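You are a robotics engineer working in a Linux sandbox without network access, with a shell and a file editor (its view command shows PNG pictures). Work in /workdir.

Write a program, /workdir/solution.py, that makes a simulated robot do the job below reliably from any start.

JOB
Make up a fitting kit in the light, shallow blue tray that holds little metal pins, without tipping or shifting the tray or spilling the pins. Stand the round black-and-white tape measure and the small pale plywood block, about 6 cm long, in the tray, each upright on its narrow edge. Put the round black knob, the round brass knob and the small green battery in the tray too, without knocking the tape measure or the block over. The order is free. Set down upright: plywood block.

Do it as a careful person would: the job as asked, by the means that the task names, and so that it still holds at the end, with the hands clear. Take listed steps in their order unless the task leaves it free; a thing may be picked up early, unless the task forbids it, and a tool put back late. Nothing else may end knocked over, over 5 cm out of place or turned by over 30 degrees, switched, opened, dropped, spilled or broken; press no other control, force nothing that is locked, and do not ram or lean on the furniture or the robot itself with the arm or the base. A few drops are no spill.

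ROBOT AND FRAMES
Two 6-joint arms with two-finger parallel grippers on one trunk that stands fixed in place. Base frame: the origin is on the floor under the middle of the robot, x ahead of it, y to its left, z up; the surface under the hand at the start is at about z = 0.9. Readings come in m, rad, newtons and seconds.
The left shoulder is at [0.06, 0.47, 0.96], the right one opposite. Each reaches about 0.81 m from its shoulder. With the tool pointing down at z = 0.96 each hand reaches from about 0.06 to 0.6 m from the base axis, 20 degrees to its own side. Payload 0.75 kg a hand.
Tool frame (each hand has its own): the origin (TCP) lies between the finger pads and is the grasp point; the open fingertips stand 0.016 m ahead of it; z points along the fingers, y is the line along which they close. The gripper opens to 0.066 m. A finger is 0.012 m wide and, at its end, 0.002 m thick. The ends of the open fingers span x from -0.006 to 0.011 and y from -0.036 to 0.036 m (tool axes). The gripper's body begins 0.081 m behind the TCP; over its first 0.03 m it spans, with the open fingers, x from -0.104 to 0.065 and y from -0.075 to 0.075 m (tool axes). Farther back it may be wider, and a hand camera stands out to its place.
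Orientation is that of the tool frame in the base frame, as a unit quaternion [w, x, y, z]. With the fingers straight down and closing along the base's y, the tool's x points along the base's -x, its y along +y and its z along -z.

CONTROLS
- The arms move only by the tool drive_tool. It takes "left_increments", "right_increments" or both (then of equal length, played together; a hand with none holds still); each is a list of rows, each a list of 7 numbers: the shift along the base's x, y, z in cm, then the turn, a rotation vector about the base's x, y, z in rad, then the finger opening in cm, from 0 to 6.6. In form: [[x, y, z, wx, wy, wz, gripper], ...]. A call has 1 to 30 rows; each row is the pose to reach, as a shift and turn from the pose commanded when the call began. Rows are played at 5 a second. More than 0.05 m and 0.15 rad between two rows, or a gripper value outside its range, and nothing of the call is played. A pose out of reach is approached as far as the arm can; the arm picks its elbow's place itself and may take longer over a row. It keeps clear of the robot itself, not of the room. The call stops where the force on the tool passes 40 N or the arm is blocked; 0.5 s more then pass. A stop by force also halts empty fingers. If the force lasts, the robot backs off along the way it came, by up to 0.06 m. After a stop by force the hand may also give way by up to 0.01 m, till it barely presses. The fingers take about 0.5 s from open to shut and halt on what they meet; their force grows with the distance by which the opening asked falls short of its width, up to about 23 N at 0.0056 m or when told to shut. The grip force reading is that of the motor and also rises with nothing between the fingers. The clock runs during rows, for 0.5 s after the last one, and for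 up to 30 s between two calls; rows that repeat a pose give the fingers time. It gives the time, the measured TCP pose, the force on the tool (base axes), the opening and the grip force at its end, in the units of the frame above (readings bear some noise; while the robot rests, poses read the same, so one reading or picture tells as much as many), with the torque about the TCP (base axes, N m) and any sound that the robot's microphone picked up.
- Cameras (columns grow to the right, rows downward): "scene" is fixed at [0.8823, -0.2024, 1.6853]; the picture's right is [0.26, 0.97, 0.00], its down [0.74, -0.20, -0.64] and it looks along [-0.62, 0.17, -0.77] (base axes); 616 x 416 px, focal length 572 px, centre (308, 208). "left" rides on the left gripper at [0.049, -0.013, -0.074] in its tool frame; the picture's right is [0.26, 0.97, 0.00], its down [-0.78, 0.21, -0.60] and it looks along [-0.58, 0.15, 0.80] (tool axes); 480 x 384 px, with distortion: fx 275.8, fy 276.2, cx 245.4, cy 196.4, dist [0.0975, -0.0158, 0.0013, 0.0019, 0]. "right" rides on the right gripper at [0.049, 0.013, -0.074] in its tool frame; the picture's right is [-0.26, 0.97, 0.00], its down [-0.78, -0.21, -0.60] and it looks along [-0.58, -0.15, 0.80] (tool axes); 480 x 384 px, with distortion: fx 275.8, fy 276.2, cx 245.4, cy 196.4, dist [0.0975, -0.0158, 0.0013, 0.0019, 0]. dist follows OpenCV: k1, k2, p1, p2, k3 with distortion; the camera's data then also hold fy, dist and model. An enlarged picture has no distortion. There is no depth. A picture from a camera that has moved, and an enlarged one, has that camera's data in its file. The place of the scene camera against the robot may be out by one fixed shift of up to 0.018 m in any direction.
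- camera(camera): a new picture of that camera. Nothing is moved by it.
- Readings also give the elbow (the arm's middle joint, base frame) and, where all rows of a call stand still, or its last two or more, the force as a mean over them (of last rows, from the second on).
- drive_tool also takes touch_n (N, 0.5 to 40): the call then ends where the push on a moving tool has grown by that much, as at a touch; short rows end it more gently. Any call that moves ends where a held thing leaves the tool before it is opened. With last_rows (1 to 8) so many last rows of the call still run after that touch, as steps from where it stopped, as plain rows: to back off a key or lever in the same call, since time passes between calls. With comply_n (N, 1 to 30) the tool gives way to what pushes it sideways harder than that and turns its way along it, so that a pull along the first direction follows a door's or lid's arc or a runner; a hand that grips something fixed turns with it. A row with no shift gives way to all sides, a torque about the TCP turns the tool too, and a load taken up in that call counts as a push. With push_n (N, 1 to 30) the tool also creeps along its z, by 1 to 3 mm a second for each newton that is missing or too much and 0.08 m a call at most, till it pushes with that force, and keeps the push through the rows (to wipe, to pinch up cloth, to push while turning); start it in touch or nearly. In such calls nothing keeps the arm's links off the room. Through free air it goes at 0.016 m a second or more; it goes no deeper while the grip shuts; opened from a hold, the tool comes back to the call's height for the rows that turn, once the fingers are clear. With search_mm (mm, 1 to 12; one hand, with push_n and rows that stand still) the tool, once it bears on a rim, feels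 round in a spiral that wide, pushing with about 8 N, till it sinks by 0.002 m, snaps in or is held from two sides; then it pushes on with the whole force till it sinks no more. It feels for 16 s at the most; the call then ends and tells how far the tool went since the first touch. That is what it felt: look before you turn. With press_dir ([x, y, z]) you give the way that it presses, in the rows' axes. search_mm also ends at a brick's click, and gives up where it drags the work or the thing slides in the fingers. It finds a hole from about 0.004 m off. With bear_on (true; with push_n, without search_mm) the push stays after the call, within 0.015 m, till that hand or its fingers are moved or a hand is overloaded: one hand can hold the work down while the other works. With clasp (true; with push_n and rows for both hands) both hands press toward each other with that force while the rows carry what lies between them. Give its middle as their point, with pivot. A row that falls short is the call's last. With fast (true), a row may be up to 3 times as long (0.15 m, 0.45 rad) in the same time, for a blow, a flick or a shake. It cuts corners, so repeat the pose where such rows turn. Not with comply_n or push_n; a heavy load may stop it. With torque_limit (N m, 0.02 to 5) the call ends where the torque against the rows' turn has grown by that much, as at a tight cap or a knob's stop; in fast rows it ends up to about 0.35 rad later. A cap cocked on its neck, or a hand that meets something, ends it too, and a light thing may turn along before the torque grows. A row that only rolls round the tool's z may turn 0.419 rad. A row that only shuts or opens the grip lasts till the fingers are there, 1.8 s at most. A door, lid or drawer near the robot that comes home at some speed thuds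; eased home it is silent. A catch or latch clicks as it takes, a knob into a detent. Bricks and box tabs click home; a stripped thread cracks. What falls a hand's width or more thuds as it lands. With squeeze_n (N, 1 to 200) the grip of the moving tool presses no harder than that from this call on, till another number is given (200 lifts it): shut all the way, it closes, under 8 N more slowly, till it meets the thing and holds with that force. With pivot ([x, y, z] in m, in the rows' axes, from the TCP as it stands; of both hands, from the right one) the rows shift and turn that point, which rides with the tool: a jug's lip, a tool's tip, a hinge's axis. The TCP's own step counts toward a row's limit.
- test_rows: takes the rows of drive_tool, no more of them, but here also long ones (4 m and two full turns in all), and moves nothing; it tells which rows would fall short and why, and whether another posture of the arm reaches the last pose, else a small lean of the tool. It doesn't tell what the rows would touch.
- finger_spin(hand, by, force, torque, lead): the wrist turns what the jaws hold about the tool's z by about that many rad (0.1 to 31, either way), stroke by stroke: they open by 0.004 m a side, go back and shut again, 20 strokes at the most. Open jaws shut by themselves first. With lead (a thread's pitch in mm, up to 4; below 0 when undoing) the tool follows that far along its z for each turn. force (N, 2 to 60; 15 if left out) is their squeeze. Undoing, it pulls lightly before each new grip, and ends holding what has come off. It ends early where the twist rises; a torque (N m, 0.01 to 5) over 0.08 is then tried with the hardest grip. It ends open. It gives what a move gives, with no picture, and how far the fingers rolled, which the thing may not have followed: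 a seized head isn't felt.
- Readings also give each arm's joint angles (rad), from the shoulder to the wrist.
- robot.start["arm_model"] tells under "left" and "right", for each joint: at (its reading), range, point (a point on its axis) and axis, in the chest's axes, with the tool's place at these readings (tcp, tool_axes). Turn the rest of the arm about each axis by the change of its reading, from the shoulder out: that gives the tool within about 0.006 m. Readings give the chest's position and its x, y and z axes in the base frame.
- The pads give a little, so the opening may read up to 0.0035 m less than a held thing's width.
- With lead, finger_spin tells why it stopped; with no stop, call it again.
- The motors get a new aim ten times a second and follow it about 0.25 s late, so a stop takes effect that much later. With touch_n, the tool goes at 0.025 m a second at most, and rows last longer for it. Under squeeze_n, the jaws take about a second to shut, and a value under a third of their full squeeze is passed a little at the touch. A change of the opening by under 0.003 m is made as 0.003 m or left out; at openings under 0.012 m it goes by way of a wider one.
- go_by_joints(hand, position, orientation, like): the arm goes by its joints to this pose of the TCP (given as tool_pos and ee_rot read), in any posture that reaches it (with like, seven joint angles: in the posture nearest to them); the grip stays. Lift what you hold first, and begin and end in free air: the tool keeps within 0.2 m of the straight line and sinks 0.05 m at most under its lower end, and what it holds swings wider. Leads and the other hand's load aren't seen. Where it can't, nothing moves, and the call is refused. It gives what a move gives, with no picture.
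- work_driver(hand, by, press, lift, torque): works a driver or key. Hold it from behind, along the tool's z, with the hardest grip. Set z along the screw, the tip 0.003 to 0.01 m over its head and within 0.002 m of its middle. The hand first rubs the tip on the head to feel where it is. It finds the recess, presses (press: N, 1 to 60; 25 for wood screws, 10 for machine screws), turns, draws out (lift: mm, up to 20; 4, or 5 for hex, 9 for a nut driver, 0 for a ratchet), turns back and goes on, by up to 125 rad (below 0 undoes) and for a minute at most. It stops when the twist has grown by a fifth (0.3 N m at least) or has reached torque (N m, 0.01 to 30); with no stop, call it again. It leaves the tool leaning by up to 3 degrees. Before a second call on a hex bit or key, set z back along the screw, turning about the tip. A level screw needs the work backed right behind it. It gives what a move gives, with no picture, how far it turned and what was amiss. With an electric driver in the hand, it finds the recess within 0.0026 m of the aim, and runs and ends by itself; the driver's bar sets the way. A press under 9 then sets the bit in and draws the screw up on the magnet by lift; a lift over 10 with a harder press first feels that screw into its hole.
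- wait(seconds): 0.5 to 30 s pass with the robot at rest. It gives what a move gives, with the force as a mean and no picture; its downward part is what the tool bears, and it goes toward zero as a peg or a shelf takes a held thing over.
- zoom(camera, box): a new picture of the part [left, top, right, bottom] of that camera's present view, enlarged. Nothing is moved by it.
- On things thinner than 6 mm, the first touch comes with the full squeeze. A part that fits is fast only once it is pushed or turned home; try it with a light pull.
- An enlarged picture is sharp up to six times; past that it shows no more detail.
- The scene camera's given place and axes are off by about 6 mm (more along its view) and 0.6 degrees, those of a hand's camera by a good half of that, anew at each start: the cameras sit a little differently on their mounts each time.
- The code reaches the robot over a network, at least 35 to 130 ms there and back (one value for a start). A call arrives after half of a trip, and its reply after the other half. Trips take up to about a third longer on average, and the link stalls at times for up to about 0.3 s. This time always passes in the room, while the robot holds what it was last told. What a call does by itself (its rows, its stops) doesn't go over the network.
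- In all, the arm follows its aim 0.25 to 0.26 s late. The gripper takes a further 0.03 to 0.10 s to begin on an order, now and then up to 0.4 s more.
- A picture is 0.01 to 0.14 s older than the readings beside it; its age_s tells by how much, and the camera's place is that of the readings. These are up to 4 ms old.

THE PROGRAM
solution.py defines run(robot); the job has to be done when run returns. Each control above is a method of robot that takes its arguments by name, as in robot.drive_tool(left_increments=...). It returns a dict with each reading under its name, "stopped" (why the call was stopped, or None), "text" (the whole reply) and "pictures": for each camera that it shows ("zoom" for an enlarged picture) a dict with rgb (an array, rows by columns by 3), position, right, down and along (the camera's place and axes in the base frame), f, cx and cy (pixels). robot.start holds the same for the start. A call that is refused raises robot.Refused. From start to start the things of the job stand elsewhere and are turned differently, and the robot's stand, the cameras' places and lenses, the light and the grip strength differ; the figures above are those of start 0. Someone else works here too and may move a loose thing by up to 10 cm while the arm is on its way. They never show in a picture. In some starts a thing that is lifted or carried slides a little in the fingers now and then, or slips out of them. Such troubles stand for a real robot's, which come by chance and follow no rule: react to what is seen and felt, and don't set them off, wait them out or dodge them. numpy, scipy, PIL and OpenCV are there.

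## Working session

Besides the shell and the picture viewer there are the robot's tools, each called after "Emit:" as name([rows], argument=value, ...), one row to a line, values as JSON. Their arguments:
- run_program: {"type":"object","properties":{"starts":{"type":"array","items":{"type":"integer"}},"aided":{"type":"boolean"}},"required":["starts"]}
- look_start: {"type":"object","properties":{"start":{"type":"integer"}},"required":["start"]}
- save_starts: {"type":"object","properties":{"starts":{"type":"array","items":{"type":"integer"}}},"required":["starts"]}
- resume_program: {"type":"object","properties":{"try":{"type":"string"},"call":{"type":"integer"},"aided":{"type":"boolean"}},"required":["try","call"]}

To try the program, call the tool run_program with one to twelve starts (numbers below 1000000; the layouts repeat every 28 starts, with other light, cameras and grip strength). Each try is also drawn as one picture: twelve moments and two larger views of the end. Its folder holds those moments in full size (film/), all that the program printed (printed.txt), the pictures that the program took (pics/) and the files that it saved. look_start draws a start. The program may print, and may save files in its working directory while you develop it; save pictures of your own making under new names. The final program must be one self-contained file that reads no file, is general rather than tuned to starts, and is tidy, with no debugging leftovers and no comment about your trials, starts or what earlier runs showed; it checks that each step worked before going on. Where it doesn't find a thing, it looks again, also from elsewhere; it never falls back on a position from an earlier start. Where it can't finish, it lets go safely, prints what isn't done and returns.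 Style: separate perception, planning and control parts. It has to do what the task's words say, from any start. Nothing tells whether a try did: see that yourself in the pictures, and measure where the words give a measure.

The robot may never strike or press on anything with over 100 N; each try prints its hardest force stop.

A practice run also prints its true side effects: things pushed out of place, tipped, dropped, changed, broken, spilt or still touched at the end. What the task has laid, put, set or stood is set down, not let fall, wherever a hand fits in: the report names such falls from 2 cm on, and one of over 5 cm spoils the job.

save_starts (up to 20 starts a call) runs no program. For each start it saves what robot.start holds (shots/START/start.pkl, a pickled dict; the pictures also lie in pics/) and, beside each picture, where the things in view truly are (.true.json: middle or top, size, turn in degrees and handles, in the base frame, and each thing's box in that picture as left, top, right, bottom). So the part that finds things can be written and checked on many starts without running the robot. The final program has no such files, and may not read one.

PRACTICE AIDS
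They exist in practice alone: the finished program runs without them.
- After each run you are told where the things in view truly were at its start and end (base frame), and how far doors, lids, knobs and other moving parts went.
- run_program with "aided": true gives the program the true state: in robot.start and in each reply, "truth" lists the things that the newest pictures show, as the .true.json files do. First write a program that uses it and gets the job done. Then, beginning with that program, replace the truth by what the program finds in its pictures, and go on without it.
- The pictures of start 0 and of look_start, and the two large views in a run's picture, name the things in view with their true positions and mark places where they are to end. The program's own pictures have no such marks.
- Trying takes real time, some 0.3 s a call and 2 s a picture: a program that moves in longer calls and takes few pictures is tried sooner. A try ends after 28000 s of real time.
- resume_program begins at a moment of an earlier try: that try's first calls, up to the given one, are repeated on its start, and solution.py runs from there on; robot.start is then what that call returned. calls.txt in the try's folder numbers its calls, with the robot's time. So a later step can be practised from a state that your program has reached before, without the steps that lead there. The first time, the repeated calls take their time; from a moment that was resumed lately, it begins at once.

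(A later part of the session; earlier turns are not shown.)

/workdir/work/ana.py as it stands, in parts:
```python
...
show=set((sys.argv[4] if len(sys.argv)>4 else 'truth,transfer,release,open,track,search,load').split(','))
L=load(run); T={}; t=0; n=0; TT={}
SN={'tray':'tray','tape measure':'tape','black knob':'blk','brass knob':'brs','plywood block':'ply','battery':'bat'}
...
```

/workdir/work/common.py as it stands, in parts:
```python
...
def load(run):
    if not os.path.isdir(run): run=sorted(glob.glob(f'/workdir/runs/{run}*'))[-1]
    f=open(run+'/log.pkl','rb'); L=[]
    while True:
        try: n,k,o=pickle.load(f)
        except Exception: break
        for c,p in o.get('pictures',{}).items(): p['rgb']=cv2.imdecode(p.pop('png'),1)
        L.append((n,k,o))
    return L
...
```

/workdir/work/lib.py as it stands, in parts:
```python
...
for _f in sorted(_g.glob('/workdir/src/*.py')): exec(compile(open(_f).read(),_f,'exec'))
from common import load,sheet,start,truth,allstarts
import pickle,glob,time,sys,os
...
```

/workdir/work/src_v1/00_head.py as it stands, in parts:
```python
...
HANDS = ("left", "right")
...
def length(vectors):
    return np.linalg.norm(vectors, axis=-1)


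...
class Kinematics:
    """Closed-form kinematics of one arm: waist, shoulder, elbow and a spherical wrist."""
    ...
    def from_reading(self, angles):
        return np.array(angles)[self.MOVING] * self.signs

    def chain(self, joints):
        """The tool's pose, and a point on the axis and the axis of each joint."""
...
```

Emit:
run_program(starts=[0,1,2,3,4,6,7,8,9,10,11,12], aided=true)

```text
start 0: the program did not end by itself; ended at 22 s after 22 calls; force stops 0; side effects: none; picture: runs/007_start0/film.png
truly, at the start (base frame, m): tape measure middle [0.443, -0.253, 0.933], turned 163.0 degrees; hardware tray top [0.456, 0.005, 0.903], turned -153.0 degrees; plywood sample middle [0.384, 0.183, 0.925], turned -168.0 degrees; fresh battery middle [0.423, 0.283, 0.908], turned -116.0 degrees; hardware tray middle [0.456, 0.005, 0.917], turned -151.0 degrees; black knob middle [0.317, -0.15, 0.916], turned 166.0 degrees; cabinet knob middle [0.464, -0.326, 0.916], turned 20.0 degrees; shelf pin middle [0.38, 0.014, 0.906], turned -125.0 degrees; shelf pin middle [0.411, 0.03, 0.906], turned -135.0 degrees; shelf pin middle [0.393, -0.01, 0.906], turned -151.0 degrees; shelf pin middle [0.442, 0.046, 0.906], turned -137.0 degrees; shelf pin middle [0.424, 0.005, 0.906], turned -127.0 degrees; shelf pin middle [0.454, 0.021, 0.906], turned -127.0 degrees; shelf pin middle [0.472, 0.062, 0.906], turned -157.0 degrees; shelf pin middle [0.485, 0.037, 0.906], turned -179.0 degrees; shelf pin middle [0.503, 0.077, 0.906], turned -175.0 degrees
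truly, at the end (base frame, m): tape measure middle [0.443, -0.253, 0.933], turned 163.0 degrees; hardware tray top [0.456, 0.005, 0.903], turned -153.0 degrees; plywood sample middle [0.384, 0.183, 0.925], turned -168.0 degrees; fresh battery middle [0.423, 0.283, 0.908], turned -116.0 degrees; hardware tray middle [0.456, 0.005, 0.917], turned -151.0 degrees; black knob middle [0.317, -0.15, 0.916], turned 166.0 degrees; cabinet knob middle [0.464, -0.326, 0.916], turned 20.0 degrees; face frame rail middle [0.46, -0.725, 0.909], turned -90.0 degrees; face frame rail middle [0.46, -0.8, 0.909], turned -90.0 degrees; wood screw middle [0.597, -0.51, 0.927], slid to 0.0 (shut 0.0, open 0.014); oak block middle [0.62, 0.69, 0.932], turned -180.0 degrees; drawer side middle [0.595, -0.39, 0.913], turned 91.0 degrees
truly, parts that move: wood screw slides from 0 (shut) to 14 (open) mm: 0 at the start, 0 to 0 on the way, 0 at the end

start 1: the program did not end by itself; ended at 29 s after 24 calls; force stops 0; side effects: none; picture: runs/007_start1/film.png
truly, at the start (base frame, m): tape measure middle [0.456, -0.129, 0.933], turned 137.0 degrees; hardware tray top [0.435, 0.091, 0.903], turned 37.0 degrees; plywood sample middle [0.479, 0.25, 0.925], turned 94.0 degrees; fresh battery middle [0.408, 0.314, 0.908], turned 81.0 degrees; hardware tray middle [0.435, 0.091, 0.917], turned 39.0 degrees; black knob middle [0.433, -0.227, 0.916], turned 36.0 degrees; cabinet knob middle [0.54, -0.331, 0.916], turned 120.0 degrees; shelf pin middle [0.367, 0.057, 0.906], turned 35.0 degrees; shelf pin middle [0.395, 0.077, 0.906], turned 34.0 degrees; shelf pin middle [0.384, 0.034, 0.906], turned 36.0 degrees; shelf pin middle [0.412, 0.055, 0.906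], turned 11.0 degrees; shelf pin middle [0.439, 0.076, 0.906], turned 63.0 degrees; shelf pin middle [0.467, 0.096, 0.906], turned 63.0 degrees; shelf pin middle [0.456, 0.053, 0.906], turned 53.0 degrees; shelf pin middle [0.495, 0.117, 0.906], turned 39.0 degrees; shelf pin middle [0.484, 0.074, 0.906], turned 55.0 degrees
truly, at the end (base frame, m): tape measure middle [0.456, -0.129, 0.933], turned 137.0 degrees; hardware tray top [0.435, 0.091, 0.903], turned 37.0 degrees; plywood sample middle [0.479, 0.25, 0.925], turned 94.0 degrees; fresh battery middle [0.408, 0.314, 0.908], turned 81.0 degrees; hardware tray middle [0.435, 0.091, 0.917], turned 39.0 degrees; black knob middle [0.433, -0.227, 0.916], turned 36.0 degrees; cabinet knob middle [0.54, -0.331, 0.916], turned 120.0 degrees; face frame rail middle [0.51, -0.675, 0.909], turned -90.0 degrees; face frame rail middle [0.51, -0.75, 0.909], turned -90.0 degrees; wood screw middle [0.647, -0.46, 0.927], slid to 0.0 (shut 0.0, open 0.014); oak block middle [0.67, 0.74, 0.932], turned -180.0 degrees
truly, parts that move: wood screw slides from 0 (shut) to 14 (open) mm: 0 at the start, 0 to 0 on the way, 0 at the end

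start 2: the program ran to its end; ended at 505 s after 357 calls; force stops 2, the hardest at 40 N; side effects: tape measure is still touched; picture: runs/007_start2/film.png
truly, at the start (base frame, m): tape measure middle [0.563, -0.113, 0.933], turned -180.0 degrees; hardware tray top [0.524, 0.054, 0.903], turned 118.0 degrees; plywood sample middle [0.395, 0.236, 0.925], turned -46.0 degrees; fresh battery middle [0.501, 0.417, 0.908], turned -124.0 degrees; hardware tray middle [0.524, 0.054, 0.917], turned 120.0 degrees; black knob middle [0.37, -0.113, 0.916], turned -25.0 degrees; cabinet knob middle [0.32, -0.218, 0.916], turned -106.0 degrees; face frame rail middle [0.46, -0.675, 0.909], turned -90.0 degrees; shelf pin middle [0.507, 0.117, 0.906], turned 120.0 degrees; face frame rail middle [0.46, -0.75, 0.909], turned -90.0 degrees; shelf pin middle [0.532, 0.13, 0.906], turned 146.0 degrees; shelf pin middle [0.524, 0.086, 0.906], turned 144.0 degrees; shelf pin middle [0.548, 0.1, 0.906], turned 137.0 degrees; shelf pin middle [0.54, 0.056, 0.906], turned 144.0 degrees; shelf pin middle [0.532, 0.012, 0.906], turned 115.0 degrees; shelf pin middle [0.565, 0.069, 0.906], turned 134.0 degrees
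truly, at the end (base frame, m): tape measure middle [0.564, -0.114, 0.989], turned 180.0 degrees; plywood sample middle [0.473, 0.1, 0.929], turned 118.0 degrees; fresh battery middle [0.571, 0.023, 0.917], turned 135.0 degrees; hardware tray middle [0.525, 0.054, 0.917], turned 120.0 degrees; cabinet knob middle [0.527, -0.008, 0.92], turned -89.0 degrees; wood screw middle [0.593, -0.22, 0.927], slid to 0.0 (shut 0.0, open 0.014); shelf pin middle [0.549, -0.018, 0.906], turned 117.0 degrees; shelf pin middle [0.573, -0.005, 0.906], turned 118.0 degrees; shelf pin middle [0.598, 0.009, 0.906], turned 96.0 degrees; shelf pin middle [0.532, 0.012, 0.906], turned 115.0 degrees; shelf pin middle [0.558, 0.024, 0.906], turned 93.0 degrees; shelf pin middle [0.581, 0.039, 0.906], turned 114.0 degrees; shelf pin middle [0.54, 0.056, 0.906], turned 144.0 degrees; shelf pin middle [0.565, 0.069, 0.906], turned 134.0 degrees; wood screw middle [0.595, -0.34, 0.927], slid to 0.0 (shut 0.0, open 0.014); drawer side middle [0.595, -0.34, 0.913], turned 91.0 degrees
truly, parts that move: wood screw slides from 0 (shut) to 14 (open) mm: 0 at the start, 0 to 0 on the way, 0 at the end
Setback: the black knob is no longer where it was.
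Setback: the right arm was stopped: stopped in row 6 (right hand): the force on the tool passed its limit at 40 N (the readings are from after the stop); the commanded pose is now the measured one.
Stopped: the right arm was stopped: stopped in row 5 (right hand): the force on the tool passed its limit at 40 N (the readings are from after the stop); the commanded pose is now the measured one.
Not done: tape measure.
real 898 cpu 84

start 3: the program ran to its end; ended at 153 s after 89 calls; force stops 2, the hardest at 40 N; side effects: new battery is still touched; picture: runs/007_start3/film.png
truly, at the start (base frame, m): tape measure middle [0.393, -0.128, 0.933], turned -155.0 degrees; hardware tray top [0.534, 0.054, 0.903], turned 99.0 degrees; plywood sample middle [0.383, 0.337, 0.925], turned -38.0 degrees; fresh battery middle [0.456, 0.263, 0.908], turned -16.0 degrees; hardware tray middle [0.534, 0.054, 0.917], turned 101.0 degrees; black knob middle [0.386, -0.194, 0.916], turned 94.0 degrees; cabinet knob middle [0.436, -0.332, 0.916], turned 139.0 degrees; shelf pin middle [0.532, -0.022, 0.906], turned 97.0 degrees; shelf pin middle [0.539, 0.119, 0.906], turned 100.0 degrees; shelf pin middle [0.527, 0.012, 0.906], turned 96.0 degrees; shelf pin middle [0.545, 0.085, 0.906], turned 124.0 degrees; shelf pin middle [0.55, 0.051, 0.906], turned 124.0 degrees; shelf pin middle [0.56, -0.018, 0.906], turned 98.0 degrees; shelf pin middle [0.567, 0.123, 0.906], turned 127.0 degrees; shelf pin middle [0.555, 0.016, 0.906], turned 73.0 degrees; shelf pin middle [0.572, 0.089, 0.906], turned 117.0 degrees
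truly, at the end (base frame, m): tape measure middle [0.393, -0.128, 0.933], turned -155.0 degrees; plywood sample middle [0.383, 0.337, 0.925], turned -38.0 degrees; fresh battery middle [0.562, 0.044, 0.969], turned -45.0 degrees; hardware tray middle [0.534, 0.054, 0.917], turned 101.0 degrees; black knob middle [0.386, -0.194, 0.916], turned 94.0 degrees; cabinet knob middle [0.436, -0.332, 0.916], turned 139.0 degrees; shelf pin middle [0.577, 0.055, 0.906], turned 114.0 degrees; shelf pin middle [0.555, 0.016, 0.906], turned 73.0 degrees; shelf pin middle [0.583, 0.021, 0.906], turned 94.0 degrees; shelf pin middle [0.572, 0.089, 0.906], turned 117.0 degrees; shelf pin middle [0.56, -0.018, 0.906], turned 98.0 degrees; shelf pin middle [0.588, -0.013, 0.906], turned 76.0 degrees; shelf pin middle [0.532, -0.022, 0.906], turned 97.0 degrees; shelf pin middle [0.539, 0.119, 0.906], turned 100.0 degrees; shelf pin middle [0.567, 0.123, 0.906], turned 127.0 degrees; flat pencil middle [0.671, 0.165, 0.903], turned 90.0 degrees
truly, parts that move: wood screw slides from 0 (shut) to 14 (open) mm: 0 at the start, 0 to 0 on the way, 0 at the end
Setback: the left arm was stopped: stopped in row 3 (left hand): the force on the tool passed its limit at 40 N (the readings are from after the stop); the commanded pose is now the measured one.
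Stopped: the left arm was stopped: stopped in row 4 (left hand): the force on the tool passed its limit at 40 N (the readings are from after the stop); the commanded pose is now the measured one.
Not done: tape measure, plywood block, battery, brass knob, black knob.
real 361 cpu 52

start 4: the program did not end by itself; ended at 21 s after 20 calls; force stops 0; side effects: none; picture: runs/007_start4/film.png
truly, at the start (base frame, m): tape measure middle [0.405, -0.233, 0.933], turned 134.0 degrees; hardware tray top [0.562, 0.093, 0.903], turned 98.0 degrees; plywood sample middle [0.436, 0.289, 0.925], turned 18.0 degrees; fresh battery middle [0.383, 0.422, 0.908], turned 154.0 degrees; hardware tray middle [0.562, 0.093, 0.917], turned 100.0 degrees; black knob middle [0.402, -0.158, 0.916], turned 179.0 degrees; cabinet knob middle [0.525, -0.084, 0.916], turned 56.0 degrees; shelf pin middle [0.568, 0.158, 0.906], turned 100.0 degrees; shelf pin middle [0.573, 0.124, 0.906], turned 124.0 degrees; shelf pin middle [0.555, 0.051, 0.906], turned 95.0 degrees; shelf pin middle [0.559, 0.017, 0.906], turned 96.0 degrees; shelf pin middle [0.578, 0.089, 0.906], turned 124.0 degrees; shelf pin middle [0.596, 0.162, 0.906], turned 126.0 degrees; shelf pin middle [0.601, 0.127, 0.906], turned 116.0 degrees; shelf pin middle [0.582, 0.055, 0.906], turned 72.0 degrees; wood screw middle [0.593, -0.17, 0.927], slid to 0.0 (shut 0.0, open 0.014)
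truly, at the end (base frame, m): tape measure middle [0.405, -0.233, 0.933], turned 134.0 degrees; hardware tray top [0.562, 0.093, 0.903], turned 98.0 degrees; plywood sample middle [0.436, 0.289, 0.925], turned 18.0 degrees; fresh battery middle [0.383, 0.422, 0.908], turned 154.0 degrees; hardware tray middle [0.562, 0.093, 0.917], turned 100.0 degrees; black knob middle [0.402, -0.158, 0.916], turned 179.0 degrees; cabinet knob middle [0.525, -0.084, 0.916], turned 56.0 degrees; face frame rail middle [0.46, -0.625, 0.909], turned -90.0 degrees; face frame rail middle [0.46, -0.7, 0.909], turned -90.0 degrees; wood screw middle [0.597, -0.41, 0.927], slid to 0.0 (shut 0.0, open 0.014); oak block middle [0.62, 0.79, 0.932], turned -180.0 degrees; bored cabinet door middle [0.64, 0.4, 0.909], turned -90.0 degrees
truly, parts that move: wood screw slides from 0 (shut) to 14 (open) mm: 0 at the start, 0 to 0 on the way, 0 at the end

start 6: the program ran to its end; ended at 154 s after 89 calls; force stops 2, the hardest at 40 N; side effects: black knob is still touched; picture: runs/007_start6/film.png
truly, at the start (base frame, m): tape measure middle [0.39, -0.229, 0.933], turned -106.0 degrees; hardware tray top [0.449, 0.001, 0.903], turned -5.0 degrees; plywood sample middle [0.409, 0.195, 0.925], turned 42.0 degrees; fresh battery middle [0.495, 0.344, 0.908], turned 174.0 degrees; hardware tray middle [0.449, 0.001, 0.917], turned -3.0 degrees; black knob middle [0.331, -0.129, 0.916], turned 2.0 degrees; cabinet knob middle [0.301, -0.317, 0.916], turned 73.0 degrees; shelf pin middle [0.371, -0.036, 0.906], turned -27.0 degrees; shelf pin middle [0.376, 0.02, 0.906], turned -7.0 degrees; shelf pin middle [0.405, -0.039, 0.906], turned -9.0 degrees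; shelf pin middle [0.373, -0.008, 0.906], turned -5.0 degrees; shelf pin middle [0.41, 0.017, 0.906], turned -8.0 degrees; shelf pin middle [0.44, -0.041, 0.906], turned 11.0 degrees; shelf pin middle [0.408, -0.011, 0.906], turned -30.0 degrees; shelf pin middle [0.442, -0.013, 0.906], turned 21.0 degrees; shelf pin middle [0.474, -0.044, 0.906], turned 14.0 degrees
truly, at the end (base frame, m): tape measure middle [0.39, -0.229, 0.933], turned -106.0 degrees; hardware tray top [0.449, 0.001, 0.903], turned -5.0 degrees; plywood sample middle [0.409, 0.195, 0.925], turned 42.0 degrees; fresh battery middle [0.495, 0.344, 0.908], turned 174.0 degrees; hardware tray middle [0.449, 0.001, 0.917], turned -3.0 degrees; black knob middle [0.495, -0.033, 0.981], turned 37.0 degrees; shelf pin middle [0.509, -0.047, 0.906], turned 23.0 degrees; shelf pin middle [0.474, -0.044, 0.906], turned 14.0 degrees; shelf pin middle [0.511, -0.019, 0.906], turned -3.0 degrees; shelf pin middle [0.476, -0.016, 0.906], turned 21.0 degrees; shelf pin middle [0.44, -0.041, 0.906], turned 11.0 degrees; shelf pin middle [0.442, -0.013, 0.906], turned 21.0 degrees; shelf pin middle [0.405, -0.039, 0.906], turned -9.0 degrees; shelf pin middle [0.408, -0.011, 0.906], turned -30.0 degrees; shelf pin middle [0.41, 0.017, 0.906], turned -8.0 degrees; shelf pin middle [0.371, -0.036, 0.906], turned -27.0 degrees
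truly, parts that move: wood screw slides from 0 (shut) to 14 (open) mm: 0 at the start, 0 to 0 on the way, 0 at the end
Setback: the right arm was stopped: stopped in row 4 (right hand): the force on the tool passed its limit at 40 N (the readings are from after the stop); the commanded pose is now the measured one.
Stopped: the right arm was stopped: stopped in row 3 (right hand): the force on the tool passed its limit at 40 N (the readings are from after the stop); the commanded pose is now the measured one.
Not done: tape measure, plywood block, battery, brass knob, black knob.
real 363 cpu 50

start 7: the program ran to its end; ended at 545 s after 402 calls; force stops 0; side effects: none; picture: runs/007_start7/film.png
truly, at the start (base frame, m): tape measure middle [0.361, -0.232, 0.933], turned -26.0 degrees; hardware tray top [0.529, -0.073, 0.903], turned -166.0 degrees; plywood sample middle [0.368, 0.006, 0.925], turned 8.0 degrees; fresh battery middle [0.466, 0.278, 0.908], turned 11.0 degrees; hardware tray middle [0.529, -0.073, 0.917], turned -164.0 degrees; black knob middle [0.362, -0.42, 0.916], turned 70.0 degrees; cabinet knob middle [0.4, -0.493, 0.916], turned 161.0 degrees; shelf pin middle [0.457, -0.046, 0.906], turned -138.0 degrees; shelf pin middle [0.464, -0.074, 0.906], turned -164.0 degrees; shelf pin middle [0.491, -0.038, 0.906], turned -148.0 degrees; shelf pin middle [0.497, -0.065, 0.906], turned -140.0 degrees; shelf pin middle [0.524, -0.03, 0.906], turned -150.0 degrees; shelf pin middle [0.531, -0.057, 0.906], turned -140.0 degrees; shelf pin middle [0.558, -0.022, 0.906], turned -171.0 degrees; shelf pin middle [0.564, -0.049, 0.906], turned 168.0 degrees; shelf pin middle [0.571, -0.076, 0.906], turned -169.0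 degrees
truly, at the end (base frame, m): tape measure middle [0.489, -0.107, 0.937], turned -164.0 degrees; hardware tray top [0.53, -0.072, 0.903], turned -166.0 degrees; plywood sample middle [0.59, -0.091, 0.929], turned -77.0 degrees; fresh battery middle [0.578, -0.034, 0.917], turned -128.0 degrees; hardware tray middle [0.53, -0.072, 0.917], turned -164.0 degrees; black knob middle [0.474, -0.055, 0.92], turned 143.0 degrees; cabinet knob middle [0.543, -0.07, 0.92], turned 20.0 degrees; small drawer front middle [0.4, 0.59, 0.909], turned 180.0 degrees; face frame rail middle [0.46, -0.825, 0.909], turned -90.0 degrees; wood screw middle [0.597, -0.61, 0.927], slid to 0.0 (shut 0.0, open 0.014); wood screw middle [0.595, -0.49, 0.927], slid to 0.0 (shut 0.0, open 0.014); drawer side middle [0.595, -0.49, 0.913], turned 91.0 degrees; face frame rail middle [0.46, -0.9, 0.909], turned -90.0 degrees
truly, parts that move: wood screw slides from 0 (shut) to 14 (open) mm: 0 at the start, 0 to 0 on the way, 0 at the end
The kit is complete.
real 985 cpu 78

start 8: the program ran to its end; ended at 434 s after 328 calls; force stops 0; side effects: none; picture: runs/007_start8/film.png
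truly, at the start (base frame, m): tape measure middle [0.374, -0.231, 0.933], turned -165.0 degrees; hardware tray top [0.495, 0.028, 0.903], turned 5.0 degrees; plywood sample middle [0.432, 0.355, 0.925], turned 103.0 degrees; fresh battery middle [0.409, 0.29, 0.908], turned 168.0 degrees; hardware tray middle [0.495, 0.028, 0.917], turned 7.0 degrees; black knob middle [0.334, 0.046, 0.916], turned 161.0 degrees; cabinet knob middle [0.495, -0.259, 0.916], turned -50.0 degrees; shelf pin middle [0.424, -0.022, 0.906], turned -17.0 degrees; shelf pin middle [0.422, 0.006, 0.906], turned 5.0 degrees; shelf pin middle [0.419, 0.034, 0.906], turned 3.0 degrees; shelf pin middle [0.459, -0.018, 0.906], turned 1.0 degrees; shelf pin middle [0.456, 0.009, 0.906], turned -20.0 degrees; shelf pin middle [0.454, 0.037, 0.906], turned 2.0 degrees; shelf pin middle [0.493, -0.015, 0.906], turned 21.0 degrees; shelf pin middle [0.491, 0.013, 0.906], turned 31.0 degrees; shelf pin middle [0.528, -0.012, 0.906], turned 23.0 degrees
truly, at the end (base frame, m): tape measure middle [0.542, 0.059, 0.937], turned -158.0 degrees; hardware tray top [0.496, 0.028, 0.903], turned 5.0 degrees; plywood sample middle [0.436, 0.056, 0.929], turned -83.0 degrees; fresh battery middle [0.446, -0.001, 0.917], turned 87.0 degrees; hardware tray middle [0.496, 0.028, 0.917], turned 7.0 degrees; black knob middle [0.55, 0.003, 0.92], turned 32.0 degrees; cabinet knob middle [0.485, 0.033, 0.92], turned -48.0 degrees; face frame rail middle [0.46, -0.625, 0.909], turned -90.0 degrees; face frame rail middle [0.46, -0.7, 0.909], turned -90.0 degrees; bored cabinet door middle [0.64, 0.4, 0.909], turned -90.0 degrees
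truly, parts that move: wood screw slides from 0 (shut) to 14 (open) mm: 0 at the start, 0 to 0 on the way, 0 at the end
Setback: the black knob is no longer where it was.
The kit is complete.
real 812 cpu 70

start 9: the program ran to its end; ended at 480 s after 348 calls; force stops 0; side effects: none; picture: runs/007_start9/film.png
truly, at the start (base frame, m): tape measure middle [0.391, -0.246, 0.933], turned 101.0 degrees; hardware tray top [0.509, 0.053, 0.903], turned -97.0 degrees; plywood sample middle [0.393, 0.18, 0.925], turned -17.0 degrees; fresh battery middle [0.418, 0.311, 0.908], turned 75.0 degrees; hardware tray middle [0.509, 0.053, 0.917], turned -95.0 degrees; black knob middle [0.332, -0.159, 0.916], turned -42.0 degrees; cabinet knob middle [0.477, -0.33, 0.916], turned -177.0 degrees; shelf pin middle [0.467, 0.064, 0.906], turned -82.0 degrees; shelf pin middle [0.472, 0.099, 0.906], turned -102.0 degrees; shelf pin middle [0.463, 0.03, 0.906], turned -79.0 degrees; shelf pin middle [0.476, 0.133, 0.906], turned -120.0 degrees; shelf pin middle [0.458, -0.004, 0.906], turned -69.0 degrees; shelf pin middle [0.495, 0.061, 0.906], turned -72.0 degrees; shelf pin middle [0.499, 0.095, 0.906], turned -123.0 degrees; shelf pin middle [0.49, 0.026, 0.906], turned -72.0 degrees; shelf pin middle [0.504, 0.129, 0.906], turned -98.0 degrees
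truly, at the end (base frame, m): tape measure middle [0.53, 0.003, 0.937], turned 83.0 degrees; hardware tray top [0.51, 0.053, 0.903], turned -97.0 degrees; plywood sample middle [0.55, 0.104, 0.929], turned -5.0 degrees; fresh battery middle [0.493, 0.106, 0.917], turned 179.0 degrees; hardware tray middle [0.51, 0.053, 0.917], turned -95.0 degrees; black knob middle [0.472, 0.007, 0.92], turned 13.0 degrees; cabinet knob middle [0.517, 0.063, 0.92], turned -160.0 degrees; face frame rail middle [0.46, -0.625, 0.909], turned -90.0 degrees; face frame rail middle [0.46, -0.7, 0.909], turned -90.0 degrees; wood screw middle [0.597, -0.41, 0.927], slid to 0.0 (shut 0.0, open 0.014); bored cabinet door middle [0.64, 0.4, 0.909], turned -90.0 degrees
truly, parts that move: wood screw slides from 0 (shut) to 14 (open) mm: 0 at the start, 0 to 0 on the way, 0 at the end
Setback: the brass knob slipped out of the fingers.
The kit is complete.
real 866 cpu 79

start 10: the program ran to its end; ended at 435 s after 305 calls; force stops 0; side effects: none; picture: runs/007_start10/film.png
truly, at the start (base frame, m): tape measure middle [0.443, -0.215, 0.933], turned 37.0 degrees; hardware tray top [0.429, 0.011, 0.903], turned 167.0 degrees; plywood sample middle [0.442, 0.174, 0.925], turned 118.0 degrees; fresh battery middle [0.327, 0.282, 0.908], turned -117.0 degrees; hardware tray middle [0.429, 0.011, 0.917], turned 169.0 degrees; black knob middle [0.325, -0.239, 0.916], turned 125.0 degrees; cabinet knob middle [0.445, -0.431, 0.916], turned -169.0 degrees; shelf pin middle [0.377, 0.067, 0.906], turned -165.0 degrees; shelf pin middle [0.371, 0.04, 0.906], turned 168.0 degrees; shelf pin middle [0.411, 0.059, 0.906], turned -175.0 degrees; shelf pin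 middle [0.404, 0.032, 0.906], turned -168.0 degrees; shelf pin middle [0.444, 0.052, 0.906], turned -177.0 degrees; shelf pin middle [0.438, 0.024, 0.906], turned -167.0 degrees; shelf pin middle [0.478, 0.044, 0.906], turned 162.0 degrees; shelf pin middle [0.472, 0.016, 0.906], turned 141.0 degrees; shelf pin middle [0.465, -0.011, 0.906], turned 164.0 degrees
truly, at the end (base frame, m): tape measure middle [0.378, -0.001, 0.937], turned 169.0 degrees; hardware tray top [0.43, 0.013, 0.903], turned 167.0 degrees; plywood sample middle [0.441, -0.014, 0.929], turned 9.0 degrees; fresh battery middle [0.486, 0.019, 0.917], turned 2.0 degrees; hardware tray middle [0.43, 0.013, 0.917], turned 169.0 degrees; black knob middle [0.479, -0.034, 0.92], turned 163.0 degrees; cabinet knob middle [0.395, 0.048, 0.92], turned 75.0 degrees; small drawer front middle [0.4, 0.69, 0.909], turned 180.0 degrees; face frame rail middle [0.46, -0.725, 0.909], turned -90.0 degrees; face frame rail middle [0.46, -0.8, 0.909], turned -90.0 degrees; wood screw middle [0.597, -0.51, 0.927], slid to 0.0 (shut 0.0, open 0.014); wood screw middle [0.595, -0.39, 0.927], slid to 0.0 (shut 0.0, open 0.014); drawer side middle [0.595, -0.39, 0.913], turned 91.0 degrees
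truly, parts that move: wood screw slides from 0 (shut) to 14 (open) mm: 0 at the start, 0 to 0 on the way, 0 at the end
The kit is complete.
real 796 cpu 66

start 11: the program ran to its end; ended at 689 s after 418 calls; force stops 0; side effects: none; picture: runs/007_start11/film.png
truly, at the start (base frame, m): tape measure middle [0.517, -0.113, 0.933], turned 91.0 degrees; hardware tray top [0.39, 0.01, 0.903], turned -91.0 degrees; plywood sample middle [0.397, 0.204, 0.925], turned 98.0 degrees; fresh battery middle [0.498, 0.366, 0.908], turned -123.0 degrees; hardware tray middle [0.39, 0.01, 0.917], turned -89.0 degrees; black knob middle [0.277, -0.115, 0.916], turned -32.0 degrees; cabinet knob middle [0.403, -0.372, 0.916], turned -153.0 degrees; shelf pin middle [0.349, 0.086, 0.906], turned -114.0 degrees; shelf pin middle [0.348, 0.051, 0.906], turned -96.0 degrees; shelf pin middle [0.377, 0.085, 0.906], turned -92.0 degrees; shelf pin middle [0.376, 0.051, 0.906], turned -117.0 degrees; shelf pin middle [0.405, 0.084, 0.906], turned -93.0 degrees; shelf pin middle [0.375, 0.016, 0.906], turned -65.0 degrees; shelf pin middle [0.404, 0.05, 0.906], turned -94.0 degrees; shelf pin middle [0.346, -0.018, 0.906], turned -73.0 degrees; shelf pin middle [0.374, -0.018, 0.906], turned -66.0 degrees
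truly, at the end (base frame, m): tape measure middle [0.413, -0.031, 0.937], turned 91.0 degrees; hardware tray top [0.39, 0.011, 0.903], turned -91.0 degrees; plywood sample middle [0.426, 0.06, 0.929], turned 1.0 degrees; fresh battery middle [0.369, 0.063, 0.917], turned -158.0 degrees; hardware tray middle [0.39, 0.011, 0.917], turned -89.0 degrees; black knob middle [0.393, 0.029, 0.92], turned -7.0 degrees; cabinet knob middle [0.357, -0.037, 0.92], turned 164.0 degrees; small drawer front middle [0.4, 0.74, 0.909], turned 180.0 degrees; face frame rail middle [0.46, -0.675, 0.909], turned -90.0 degrees; face frame rail middle [0.46, -0.75, 0.909], turned -90.0 degrees; wood screw middle [0.597, -0.46, 0.927], slid to 0.0 (shut 0.0, open 0.014); oak block middle [0.62, 0.74, 0.932], turned -180.0 degrees; wood screw middle [0.595, -0.34, 0.927], slid to 0.0 (shut 0.0, open 0.014); drawer side middle [0.595, -0.34, 0.913], turned 91.0 degrees
truly, parts that move: wood screw slides from 0 (shut) to 14 (open) mm: 0 at the start, 0 to 0 on the way, 0 at the end
Setback: the black knob is no longer where it was.
The kit is complete.
real 1155 cpu 120

start 12: the program did not end by itself; ended at 22 s after 25 calls; force stops 0; side effects: none; picture: runs/007_start12/film.png
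truly, at the start (base frame, m): tape measure middle [0.48, -0.188, 0.933], turned -100.0 degrees; hardware tray top [0.365, 0.028, 0.903], turned -171.0 degrees; plywood sample middle [0.472, 0.208, 0.925], turned 15.0 degrees; fresh battery middle [0.381, 0.369, 0.908], turned 180.0 degrees; hardware tray middle [0.365, 0.028, 0.917], turned -169.0 degrees; black knob middle [0.502, -0.092, 0.916], turned -46.0 degrees; cabinet knob middle [0.454, -0.283, 0.916], turned 50.0 degrees; shelf pin middle [0.296, 0.061, 0.906], turned -143.0 degrees; shelf pin middle [0.33, 0.066, 0.906], turned -153.0 degrees; shelf pin middle [0.3, 0.034, 0.906], turned -170.0 degrees; shelf pin middle [0.334, 0.039, 0.906], turned -146.0 degrees; shelf pin middle [0.364, 0.072, 0.906], turned -156.0 degrees; shelf pin middle [0.368, 0.044, 0.906], turned -146.0 degrees; shelf pin middle [0.398, 0.077, 0.906], turned -176.0 degrees; shelf pin middle [0.403, 0.049, 0.906], turned 163.0 degrees; shelf pin middle [0.407, 0.021, 0.906], turned -175.0 degrees
truly, at the end (base frame, m): tape measure middle [0.48, -0.188, 0.933], turned -100.0 degrees; hardware tray top [0.365, 0.028, 0.903], turned -171.0 degrees; plywood sample middle [0.472, 0.208, 0.925], turned 15.0 degrees; fresh battery middle [0.381, 0.369, 0.908], turned 180.0 degrees; hardware tray middle [0.365, 0.028, 0.917], turned -169.0 degrees; black knob middle [0.502, -0.092, 0.916], turned -46.0 degrees; cabinet knob middle [0.454, -0.283, 0.916], turned 50.0 degrees; small drawer front middle [0.4, 0.74, 0.909], turned -180.0 degrees; face frame rail middle [0.46, -0.675, 0.909], turned -90.0 degrees; face frame rail middle [0.46, -0.75, 0.909], turned -90.0 degrees; drawer side middle [0.595, -0.34, 0.913], turned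 91.0 degrees
truly, parts that move: wood screw slides from 0 (shut) to 14 (open) mm: 0 at the start, 0 to 0 on the way, 0 at the end
```

```bash
cd /workdir/work; cat ../runs/007_start0/printed.txt; tail -n 3 ../runs/007_start0/calls.txt; python ana.py 007_start3 135 160 drive,move | cut -c1-150;  python ana.py 007_start6 135 160 drive,move | cut -c1-150; python ana.py 007_start2 485 520 drive,move | cut -c1-150
```

```text
20 20.3 s zoom
21 20.5 s zoom
22 22.1 s zoom
 136.3 #73 drive left 6 [441.  262.6 944.6] [ 4.  -5.1  1. ] 0.04 None
 136.3 #73 move left 0.04 [440.4 268.3 943.8] err [-0.3  0.3 -0.8  0.1  0.1  0.1]
 138.5 #74 drive left 8 [450.9 258.7 926.6] [-2.7  1.1 -1.8] 0.04 None
 138.5 #74 move left 0.05 [450.5 263.5 926.5] err [-0.2 -1.5  0.1 -0.2 -0.1 -0.1]
 140.5 #75 drive left 7 [454.9 258.5 920.8] [-1.   2.4 -1.1] 0.04 None
 140.5 #75 move left 0.02 [454.8 263.7 920.5] err [ 0.7 -0.3  0.1 -0.2 -0.1  0.1]
 142.0 #76 drive left 3 [454.8 258.9 920.8] [-1.1  2.5 -0.2] 0.025 None
 144.8 #77 drive left 11 [453.7 260.2 976.8] [-5.4  3.4 -5.3] 0.025 None
 144.8 #77 move left 0.05 [452.6 264.5 976.8] err [-1.9  0.3 -0.6 -0.1  0.2 -0.4]
 148.8 #78 drive left 16 [561.3  31.9 980.3] [ 4.4 -3.2  1.8] 0.025 None
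 148.8 #78 move left 0.12 [561.   37.2 981.1] err [ 1.   1.9  3.7 -0.2 -0.2 -0.2]
 151.6 #87 drive left 7 [561.4  32.2 976.9] [ 12.4 -10.1   5.5] 0.025 stopped in row 3 (left hand): the force on the tool passed its limit at 40 N (th
 153.0 #88 drive left 16 [561.3  41.7 980.3] [-23.7  19.3  -7.3] 0.025 stopped in row 4 (left hand): the force on the tool passed its limit at 40 N (t
 136.2 #72 drive right 6 [ 321.4 -137.8  960.2] [-2.1  0.8 -1.3] 0.0461 None
 136.2 #72 move right 0.04 [ 322.1 -138.5  960.1] err [-0.5  0.7  1.3  0.1 -0.   0.2]
 138.0 #73 drive right 6 [ 321.4 -138.7  958.5] [-4.  -4.6 -3.6] 0.0461 None
 138.0 #73 move right 0.04 [ 322.5 -140.   958.2] err [-0.  -0.7 -0.7  0.2  0.   0.1]
 140.2 #74 drive right 8 [ 328.  -131.7  938.3] [-2.4 -3.4 -2.1] 0.0461 None
 140.2 #74 move right 0.05 [ 328.3 -132.8  937.6] err [-0.1 -1.  -0.8 -0.2 -0.   0.3]
 142.2 #75 drive right 7 [ 330.2 -128.9  932.2] [-1.7 -1.7 -0.9] 0.0461 None
 142.2 #75 move right 0.02 [ 330.1 -129.2  931.9] err [-0.4  0.2  0.3  0.1  0.  -0.1]
 143.7 #76 drive right 3 [ 330.5 -128.6  932.3] [2.5 3.2 1.6] 0.0305 None
 146.6 #77 drive right 11 [ 329.5 -128.   989.7] [ 0.8  2.3 -0.1] 0.0305 None
 146.6 #77 move right 0.05 [ 330.3 -129.2  988.4] err [ 0.1 -0.2 -1.  -0.1  0.  -0. ]
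 150.2 #78 drive right 14 [496.4 -32.5 997.4] [7.8 6.5 5.2] 0.0305 None
 150.2 #78 move right 0.12 [498.2 -33.7 995. ] err [ 0.6  0.   5.7  0.2 -0.4 -0.3]
 153.0 #87 drive right 7 [494.8 -33.3 996.7] [-26.  -20.1  -9.6] 0.0305 stopped in row 4 (right hand): the force on the tool passed its limit at 40 N 
 154.2 #88 drive right 14 [492.6 -33.9 998.8] [-27.1 -20.8 -10.4] 0.0305 stopped in row 3 (right hand): the force on the tool passed its limit at 40 N
 486.3 #340 drive right 6 [ 544.2 -115.6  993.8] [-18.1 -16.4  -8.6] 0.0515 None
 486.3 #340 move right 0.04 [ 539.9 -114.2  994.2] err [-0.4 -1.3  2.3 -0.1  0.1 -0.2]
 488.2 #341 drive right 6 [ 543.3 -114.8  991.7] [-17.4 -14.8  -9. ] 0.0515 None
 488.2 #341 move right 0.04 [ 539.1 -112.4  992.4] err [-1.2  0.5  0.4 -0.1  0.2  0.2]
 490.6 #342 drive right 9 [ 559.9 -115.   958.3] [5.2 4.1 2.1] 0.0515 None
 490.6 #342 move right 0.05 [ 555.4 -112.6  958.9] err [ 0.7  0.4 -2.2 -0.2  0.1  0.1]
 492.9 #343 drive right 8 [ 563.7 -115.1  951.5] [-17.7 -15.1  -6.6] 0.0515 None
 492.9 #343 move right 0.02 [ 559.3 -112.8  952.6] err [-0.2  0.2  1.8  0.1 -0.1 -0.2]
 494.4 #344 drive right 3 [ 563.5 -115.3  951.7] [-17.  -14.6  -1.3] 0.0316 None
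 497.3 #345 drive right 11 [ 563.1 -114.8 1016.2] [-23.9 -20.2 -13.3] 0.0316 None
 497.3 #345 move right 0.05 [ 558.6 -113.1 1017.6] err [-0.7 -0.2  6.9  0.5 -0.4  0.1]
 499.0 #346 drive right 25 [ 557.4  -95.6 1009.5] [-23.9 -19.7 -11.9] 0.0316 stopped in row 6 (right hand): the force on the tool passed its limit at 
 501.3 #347 drive right 7 [ 566.  -115.7 1011.1] [-14.  -11.7  -8.9] 0.0316 None
 501.3 #347 move right 0.12 [ 561.5 -114.  1012. ] err [ 2.3 -0.8  1.4  0.1 -0.4 -0.8]
 504.4 #356 drive right 7 [ 564.7 -116.1 1008.1] [-26.1 -20.6 -13.3] 0.0316 stopped in row 5 (right hand): the force on the tool passed its limit at 4
```

```bash
cd /workdir/work; cat >> common.py <<'E'
def loadq(run):
    if not os.path.isdir(run): run=sorted(glob.glob(f'/workdir/runs/{run}'))[-1]
    f=open(run+'/log.pkl','rb'); L=[]
    while True:
        try: L.append(pickle.load(f))
        except Exception: return L
E
sed -i "s/run=sorted(glob.glob(f'\/workdir\/runs\/{run}\*'))\[-1\]/run=f'\/workdir\/runs\/{run}'/" common.py; sed -i 's/from common import load,/from common import loadq,load,/' lib.py; sed -i 's/^L=load(run)/L=loadq(run)/' ana.py
cat > f1.py <<'E'
from lib import *
np.set_printoptions(precision=2)
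for run in sorted(glob.glob('../runs/007_*'))+['../runs/006_start5']:
    L=loadq(run)
    if len(L)<60: continue
    K={h:Kinematics(L[0][2],h) for h in HANDS}; prev={h:K[h].from_reading(L[0][2][h+'_joint angles']) for h in HANDS}; rows=[]; n=-1
    for nm,k,o in L:
        n+=nm!='note'
        if nm=='drive_tool':
            h='left' if 'left_increments' in k else 'right'; q=K[h].from_reading(o[h+'_joint angles']); T,P,A=K[h].chain(q)
            F=np.array(o[h+'_wrist_force']); tau=np.cross(A,P[4]-P)@F+A@o[h+'_wrist_torque']; tau2=np.cross(A,T[:3,3]-P)@F+A@o[h+'_wrist_torque']
            rows.append((n,h,q[2]-K[h].straight,prev[h][2]-K[h].straight,(q-prev[h])[1:3],length(F),tau[1:3],bool(o['stopped']))); prev[h]=q
    print(run,'min bend',round(min(r[2] for r in rows),2))
    for r in sorted(rows,key=lambda r:-r[5]-100*r[7])[:4]+[r for r in rows if min(r[2],r[3])<0.75 and abs(r[4][1])>0.15 and not r[7]][:4]: print('   ',r[0],r[1],'bend %.2f from %.2f'%(r[2],r[3]),'dq',r[4]*1000,'F %.0f'%r[5],'tau',r[6],'STOP'*r[7])
print(length(K[h].upper_arm),K[h].forearm,K[h].hand,K[h].limits)
E
python f1.py
```

```text
../runs/007_start10 min bend 0.21
    47 right bend 0.54 from 1.25 dq [ 407. -714.] F 29 tau [-1.26  1.53] 
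    244 left bend 0.71 from 0.70 dq [2. 5.] F 29 tau [ 0.34 -2.6 ] 
    248 left bend 0.49 from 0.65 dq [  17. -155.] F 28 tau [-1.06  1.38] 
    295 right bend 0.33 from 0.52 dq [  44. -190.] F 28 tau [-0.79  0.8 ] 
    1 left bend 1.47 from 0.75 dq [-583.  718.] F 9 tau [-0.49  1.4 ] 
    22 left bend 0.38 from 1.47 dq [  967. -1083.] F 18 tau [ 0.19 -0.78] 
    28 left bend 1.22 from 0.46 dq [-417.  762.] F 8 tau [ 1.59 -0.36] 
    34 left bend 0.56 from 1.13 dq [ 335. -564.] F 25 tau [-1.72  1.21] 
../runs/007_start11 min bend 0.29
    409 left bend 0.46 from 0.38 dq [-35.  82.] F 38 tau [ 4.24 -0.31] 
    36 left bend 0.44 from 0.42 dq [-33.  28.] F 35 tau [ 4.78 -0.09] 
    388 left bend 0.31 from 0.43 dq [  78. -122.] F 34 tau [-2.28  0.26] 
    407 left bend 0.38 from 1.48 dq [ 1002. -1101.] F 30 tau [-1.6   0.78] 
    23 left bend 0.52 from 1.46 dq [ 891. -939.] F 9 tau [-0.73 -0.86] 
    30 left bend 1.46 from 0.64 dq [-527.  815.] F 3 tau [ 0.3  -0.48] 
    33 left bend 0.42 from 1.46 dq [  617. -1044.] F 26 tau [-1.03  1.  ] 
    40 left bend 1.48 from 0.45 dq [-958. 1032.] F 3 tau [-0.25 -0.5 ] 
../runs/007_start2 min bend 0.17
    356 right bend 0.36 from 0.32 dq [-13.  33.] F 36 tau [-0.74  1.39] STOP
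    346 right bend 0.39 from 0.34 dq [-10.  44.] F 33 tau [-1.05  1.23] STOP
    144 right bend 0.39 from 0.46 dq [ 54. -78.] F 34 tau [-2.6   0.51] 
    345 right bend 0.34 from 0.62 dq [  33. -276.] F 34 tau [-0.57  1.31] 
    24 left bend 0.72 from 1.47 dq [ 810. -748.] F 10 tau [ 0.47 -0.7 ] 
    27 left bend 0.32 from 0.72 dq [ 244. -395.] F 10 tau [-1.14 -0.17] 
    33 left bend 1.21 from 0.47 dq [-461.  747.] F 1 tau [-0.05 -0.22] 
    40 right bend 0.40 from 1.46 dq [ 1015. -1066.] F 13 tau [ 0.83 -0.29] 
../runs/007_start3 min bend 0.33
    88 left bend 0.46 from 0.40 dq [-44.  69.] F 31 tau [-2.03  1.06] STOP
    87 left bend 0.40 from 0.37 dq [-3. 21.] F 17 tau [ 0.25 -0.71] STOP
    22 left bend 0.45 from 1.46 dq [  948. -1016.] F 33 tau [-1.99  1.01] 
    38 right bend 0.66 from 1.47 dq [ 871. -818.] F 22 tau [-0.96  1.53] 
    2 right bend 1.47 from 0.68 dq [-626.  796.] F 7 tau [-0.47  1.25] 
    22 left bend 0.45 from 1.46 dq [  948. -1016.] F 33 tau [-1.99  1.01] 
    25 left bend 0.69 from 0.45 dq [-98. 239.] F 4 tau [0.01 0.55] 
    28 left bend 0.40 from 0.69 dq [ 168. -290.] F 16 tau [ 0.52 -0.57] 
../runs/007_start6 min bend 0.38
    88 right bend 0.44 from 0.40 dq [-23.  37.] F 36 tau [-1.87  1.33] STOP
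    87 right bend 0.40 from 0.38 dq [-12.  26.] F 34 tau [-2.03  0.92] STOP
    34 left bend 0.50 from 1.37 dq [ 509. -871.] F 29 tau [-1.05  1.5 ] 
    38 right bend 0.47 from 1.46 dq [ 937. -990.] F 27 tau [-1.13  1.23] 
    22 left bend 0.41 from 1.46 dq [  951. -1046.] F 20 tau [ 0.86 -0.66] 
    25 left bend 0.69 from 0.41 dq [-91. 274.] F 5 tau [0.43 0.71] 
    31 left bend 1.37 from 0.74 dq [-408.  625.] F 10 tau [ 0.67 -1.49] 
    34 left bend 0.50 from 1.37 dq [ 509. -871.] F 29 tau [-1.05  1.5 ] 
../runs/007_start7 min bend 0.31
    36 left bend 0.33 from 0.72 dq [ 132. -391.] F 30 tau [-0.84  0.85] 
    196 right bend 0.53 from 0.53 dq [2. 0.] F 29 tau [-1.19  1.56] 
    199 right bend 0.37 from 0.45 dq [  9. -80.] F 29 tau [-1.09  0.9 ] 
    49 right bend 0.43 from 1.21 dq [ 431. -782.] F 27 tau [-0.89  1.14] 
    1 left bend 1.46 from 0.15 dq [-931. 1307.] F 7 tau [-0.83  0.69] 
    24 left bend 0.64 from 1.46 dq [ 878. -823.] F 3 tau [-0.99 -0.13] 
    30 left bend 0.74 from 0.53 dq [-124.  216.] F 7 tau [0.12 0.66] 
    36 left bend 0.33 from 0.72 dq [ 132. -391.] F 30 tau [-0.84  0.85] 
../runs/007_start8 min bend 0.23
    248 right bend 0.44 from 2.12 dq [ 1110. -1674.] F 34 tau [-1.4   1.41] 
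    300 left bend 0.38 from 1.37 dq [ 602. -986.] F 31 tau [-2.12  0.58] 
    201 right bend 0.44 from 1.50 dq [  635. -1056.] F 29 tau [-1.07  1.19] 
    210 right bend 0.46 from 0.44 dq [-5. 18.] F 29 tau [-1.42  1.09] 
    31 left bend 0.65 from 1.46 dq [ 848. -817.] F 18 tau [ 0.61 -1.28] 
    40 left bend 1.32 from 0.68 dq [-409.  644.] F 12 tau [-0.38  1.92] 
    43 left bend 0.43 from 1.32 dq [ 506. -892.] F 5 tau [-0.35  0.13] 
    46 left bend 1.46 from 0.43 dq [-956. 1032.] F 2 tau [ 0.1  -0.37] 
../runs/007_start9 min bend 0.24
    132 right bend 1.79 from 1.89 dq [-96. -96.] F 5 tau [-0.18  1.02] STOP
    194 left bend 0.52 from 1.43 dq [ 993. -913.] F 32 tau [-2.18  1.14] 
    182 right bend 0.56 from 0.57 dq [ -1. -12.] F 26 tau [-2.24  0.96] 
    211 left bend 0.58 from 0.66 dq [ 80. -74.] F 26 tau [-1.28  1.4 ] 
    1 left bend 1.46 from 0.73 dq [-596.  735.] F 3 tau [-0.45  0.32] 
    26 left bend 0.34 from 1.46 dq [  997. -1124.] F 22 tau [ 1.64 -0.07] 
    29 left bend 0.80 from 0.34 dq [-208.  459.] F 8 tau [-0.17  0.78] 
    35 left bend 0.53 from 0.96 dq [ 227. -435.] F 26 tau [-0.9   1.37] 
../runs/006_start5 min bend 0.28
    159 left bend 0.53 from 0.28 dq [-104.  245.] F 32 tau [ 4.17 -0.43] 
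    385 left bend 0.36 from 1.48 dq [ 1004. -1121.] F 30 tau [-2.33  0.29] 
    630 left bend 0.55 from 0.32 dq [-107.  236.] F 30 tau [ 4.2  -0.42] 
    574 left bend 0.30 from 1.48 dq [ 1028. -1175.] F 30 tau [-2.18  0.14] 
    2 right bend 1.46 from 0.63 dq [-599.  833.] F 5 tau [-0.18  0.65] 
    29 left bend 0.45 from 1.46 dq [  922. -1018.] F 26 tau [-2.17  0.54] 
    32 left bend 0.65 from 0.45 dq [-72. 206.] F 28 tau [ 4.38 -0.62] 
    36 left bend 1.27 from 0.69 dq [-379.  585.] F 11 tau [ 0.35 -1.62] 
0.3058228727326636 0.30002698213127676 0.19970944662755297 [[-3.05  3.05]
 [-1.82  1.22]
 [ 0.03  3.11]
 [-3.05  3.05]
 [-1.83  2.2 ]
 [-3.05  3.05]]
```

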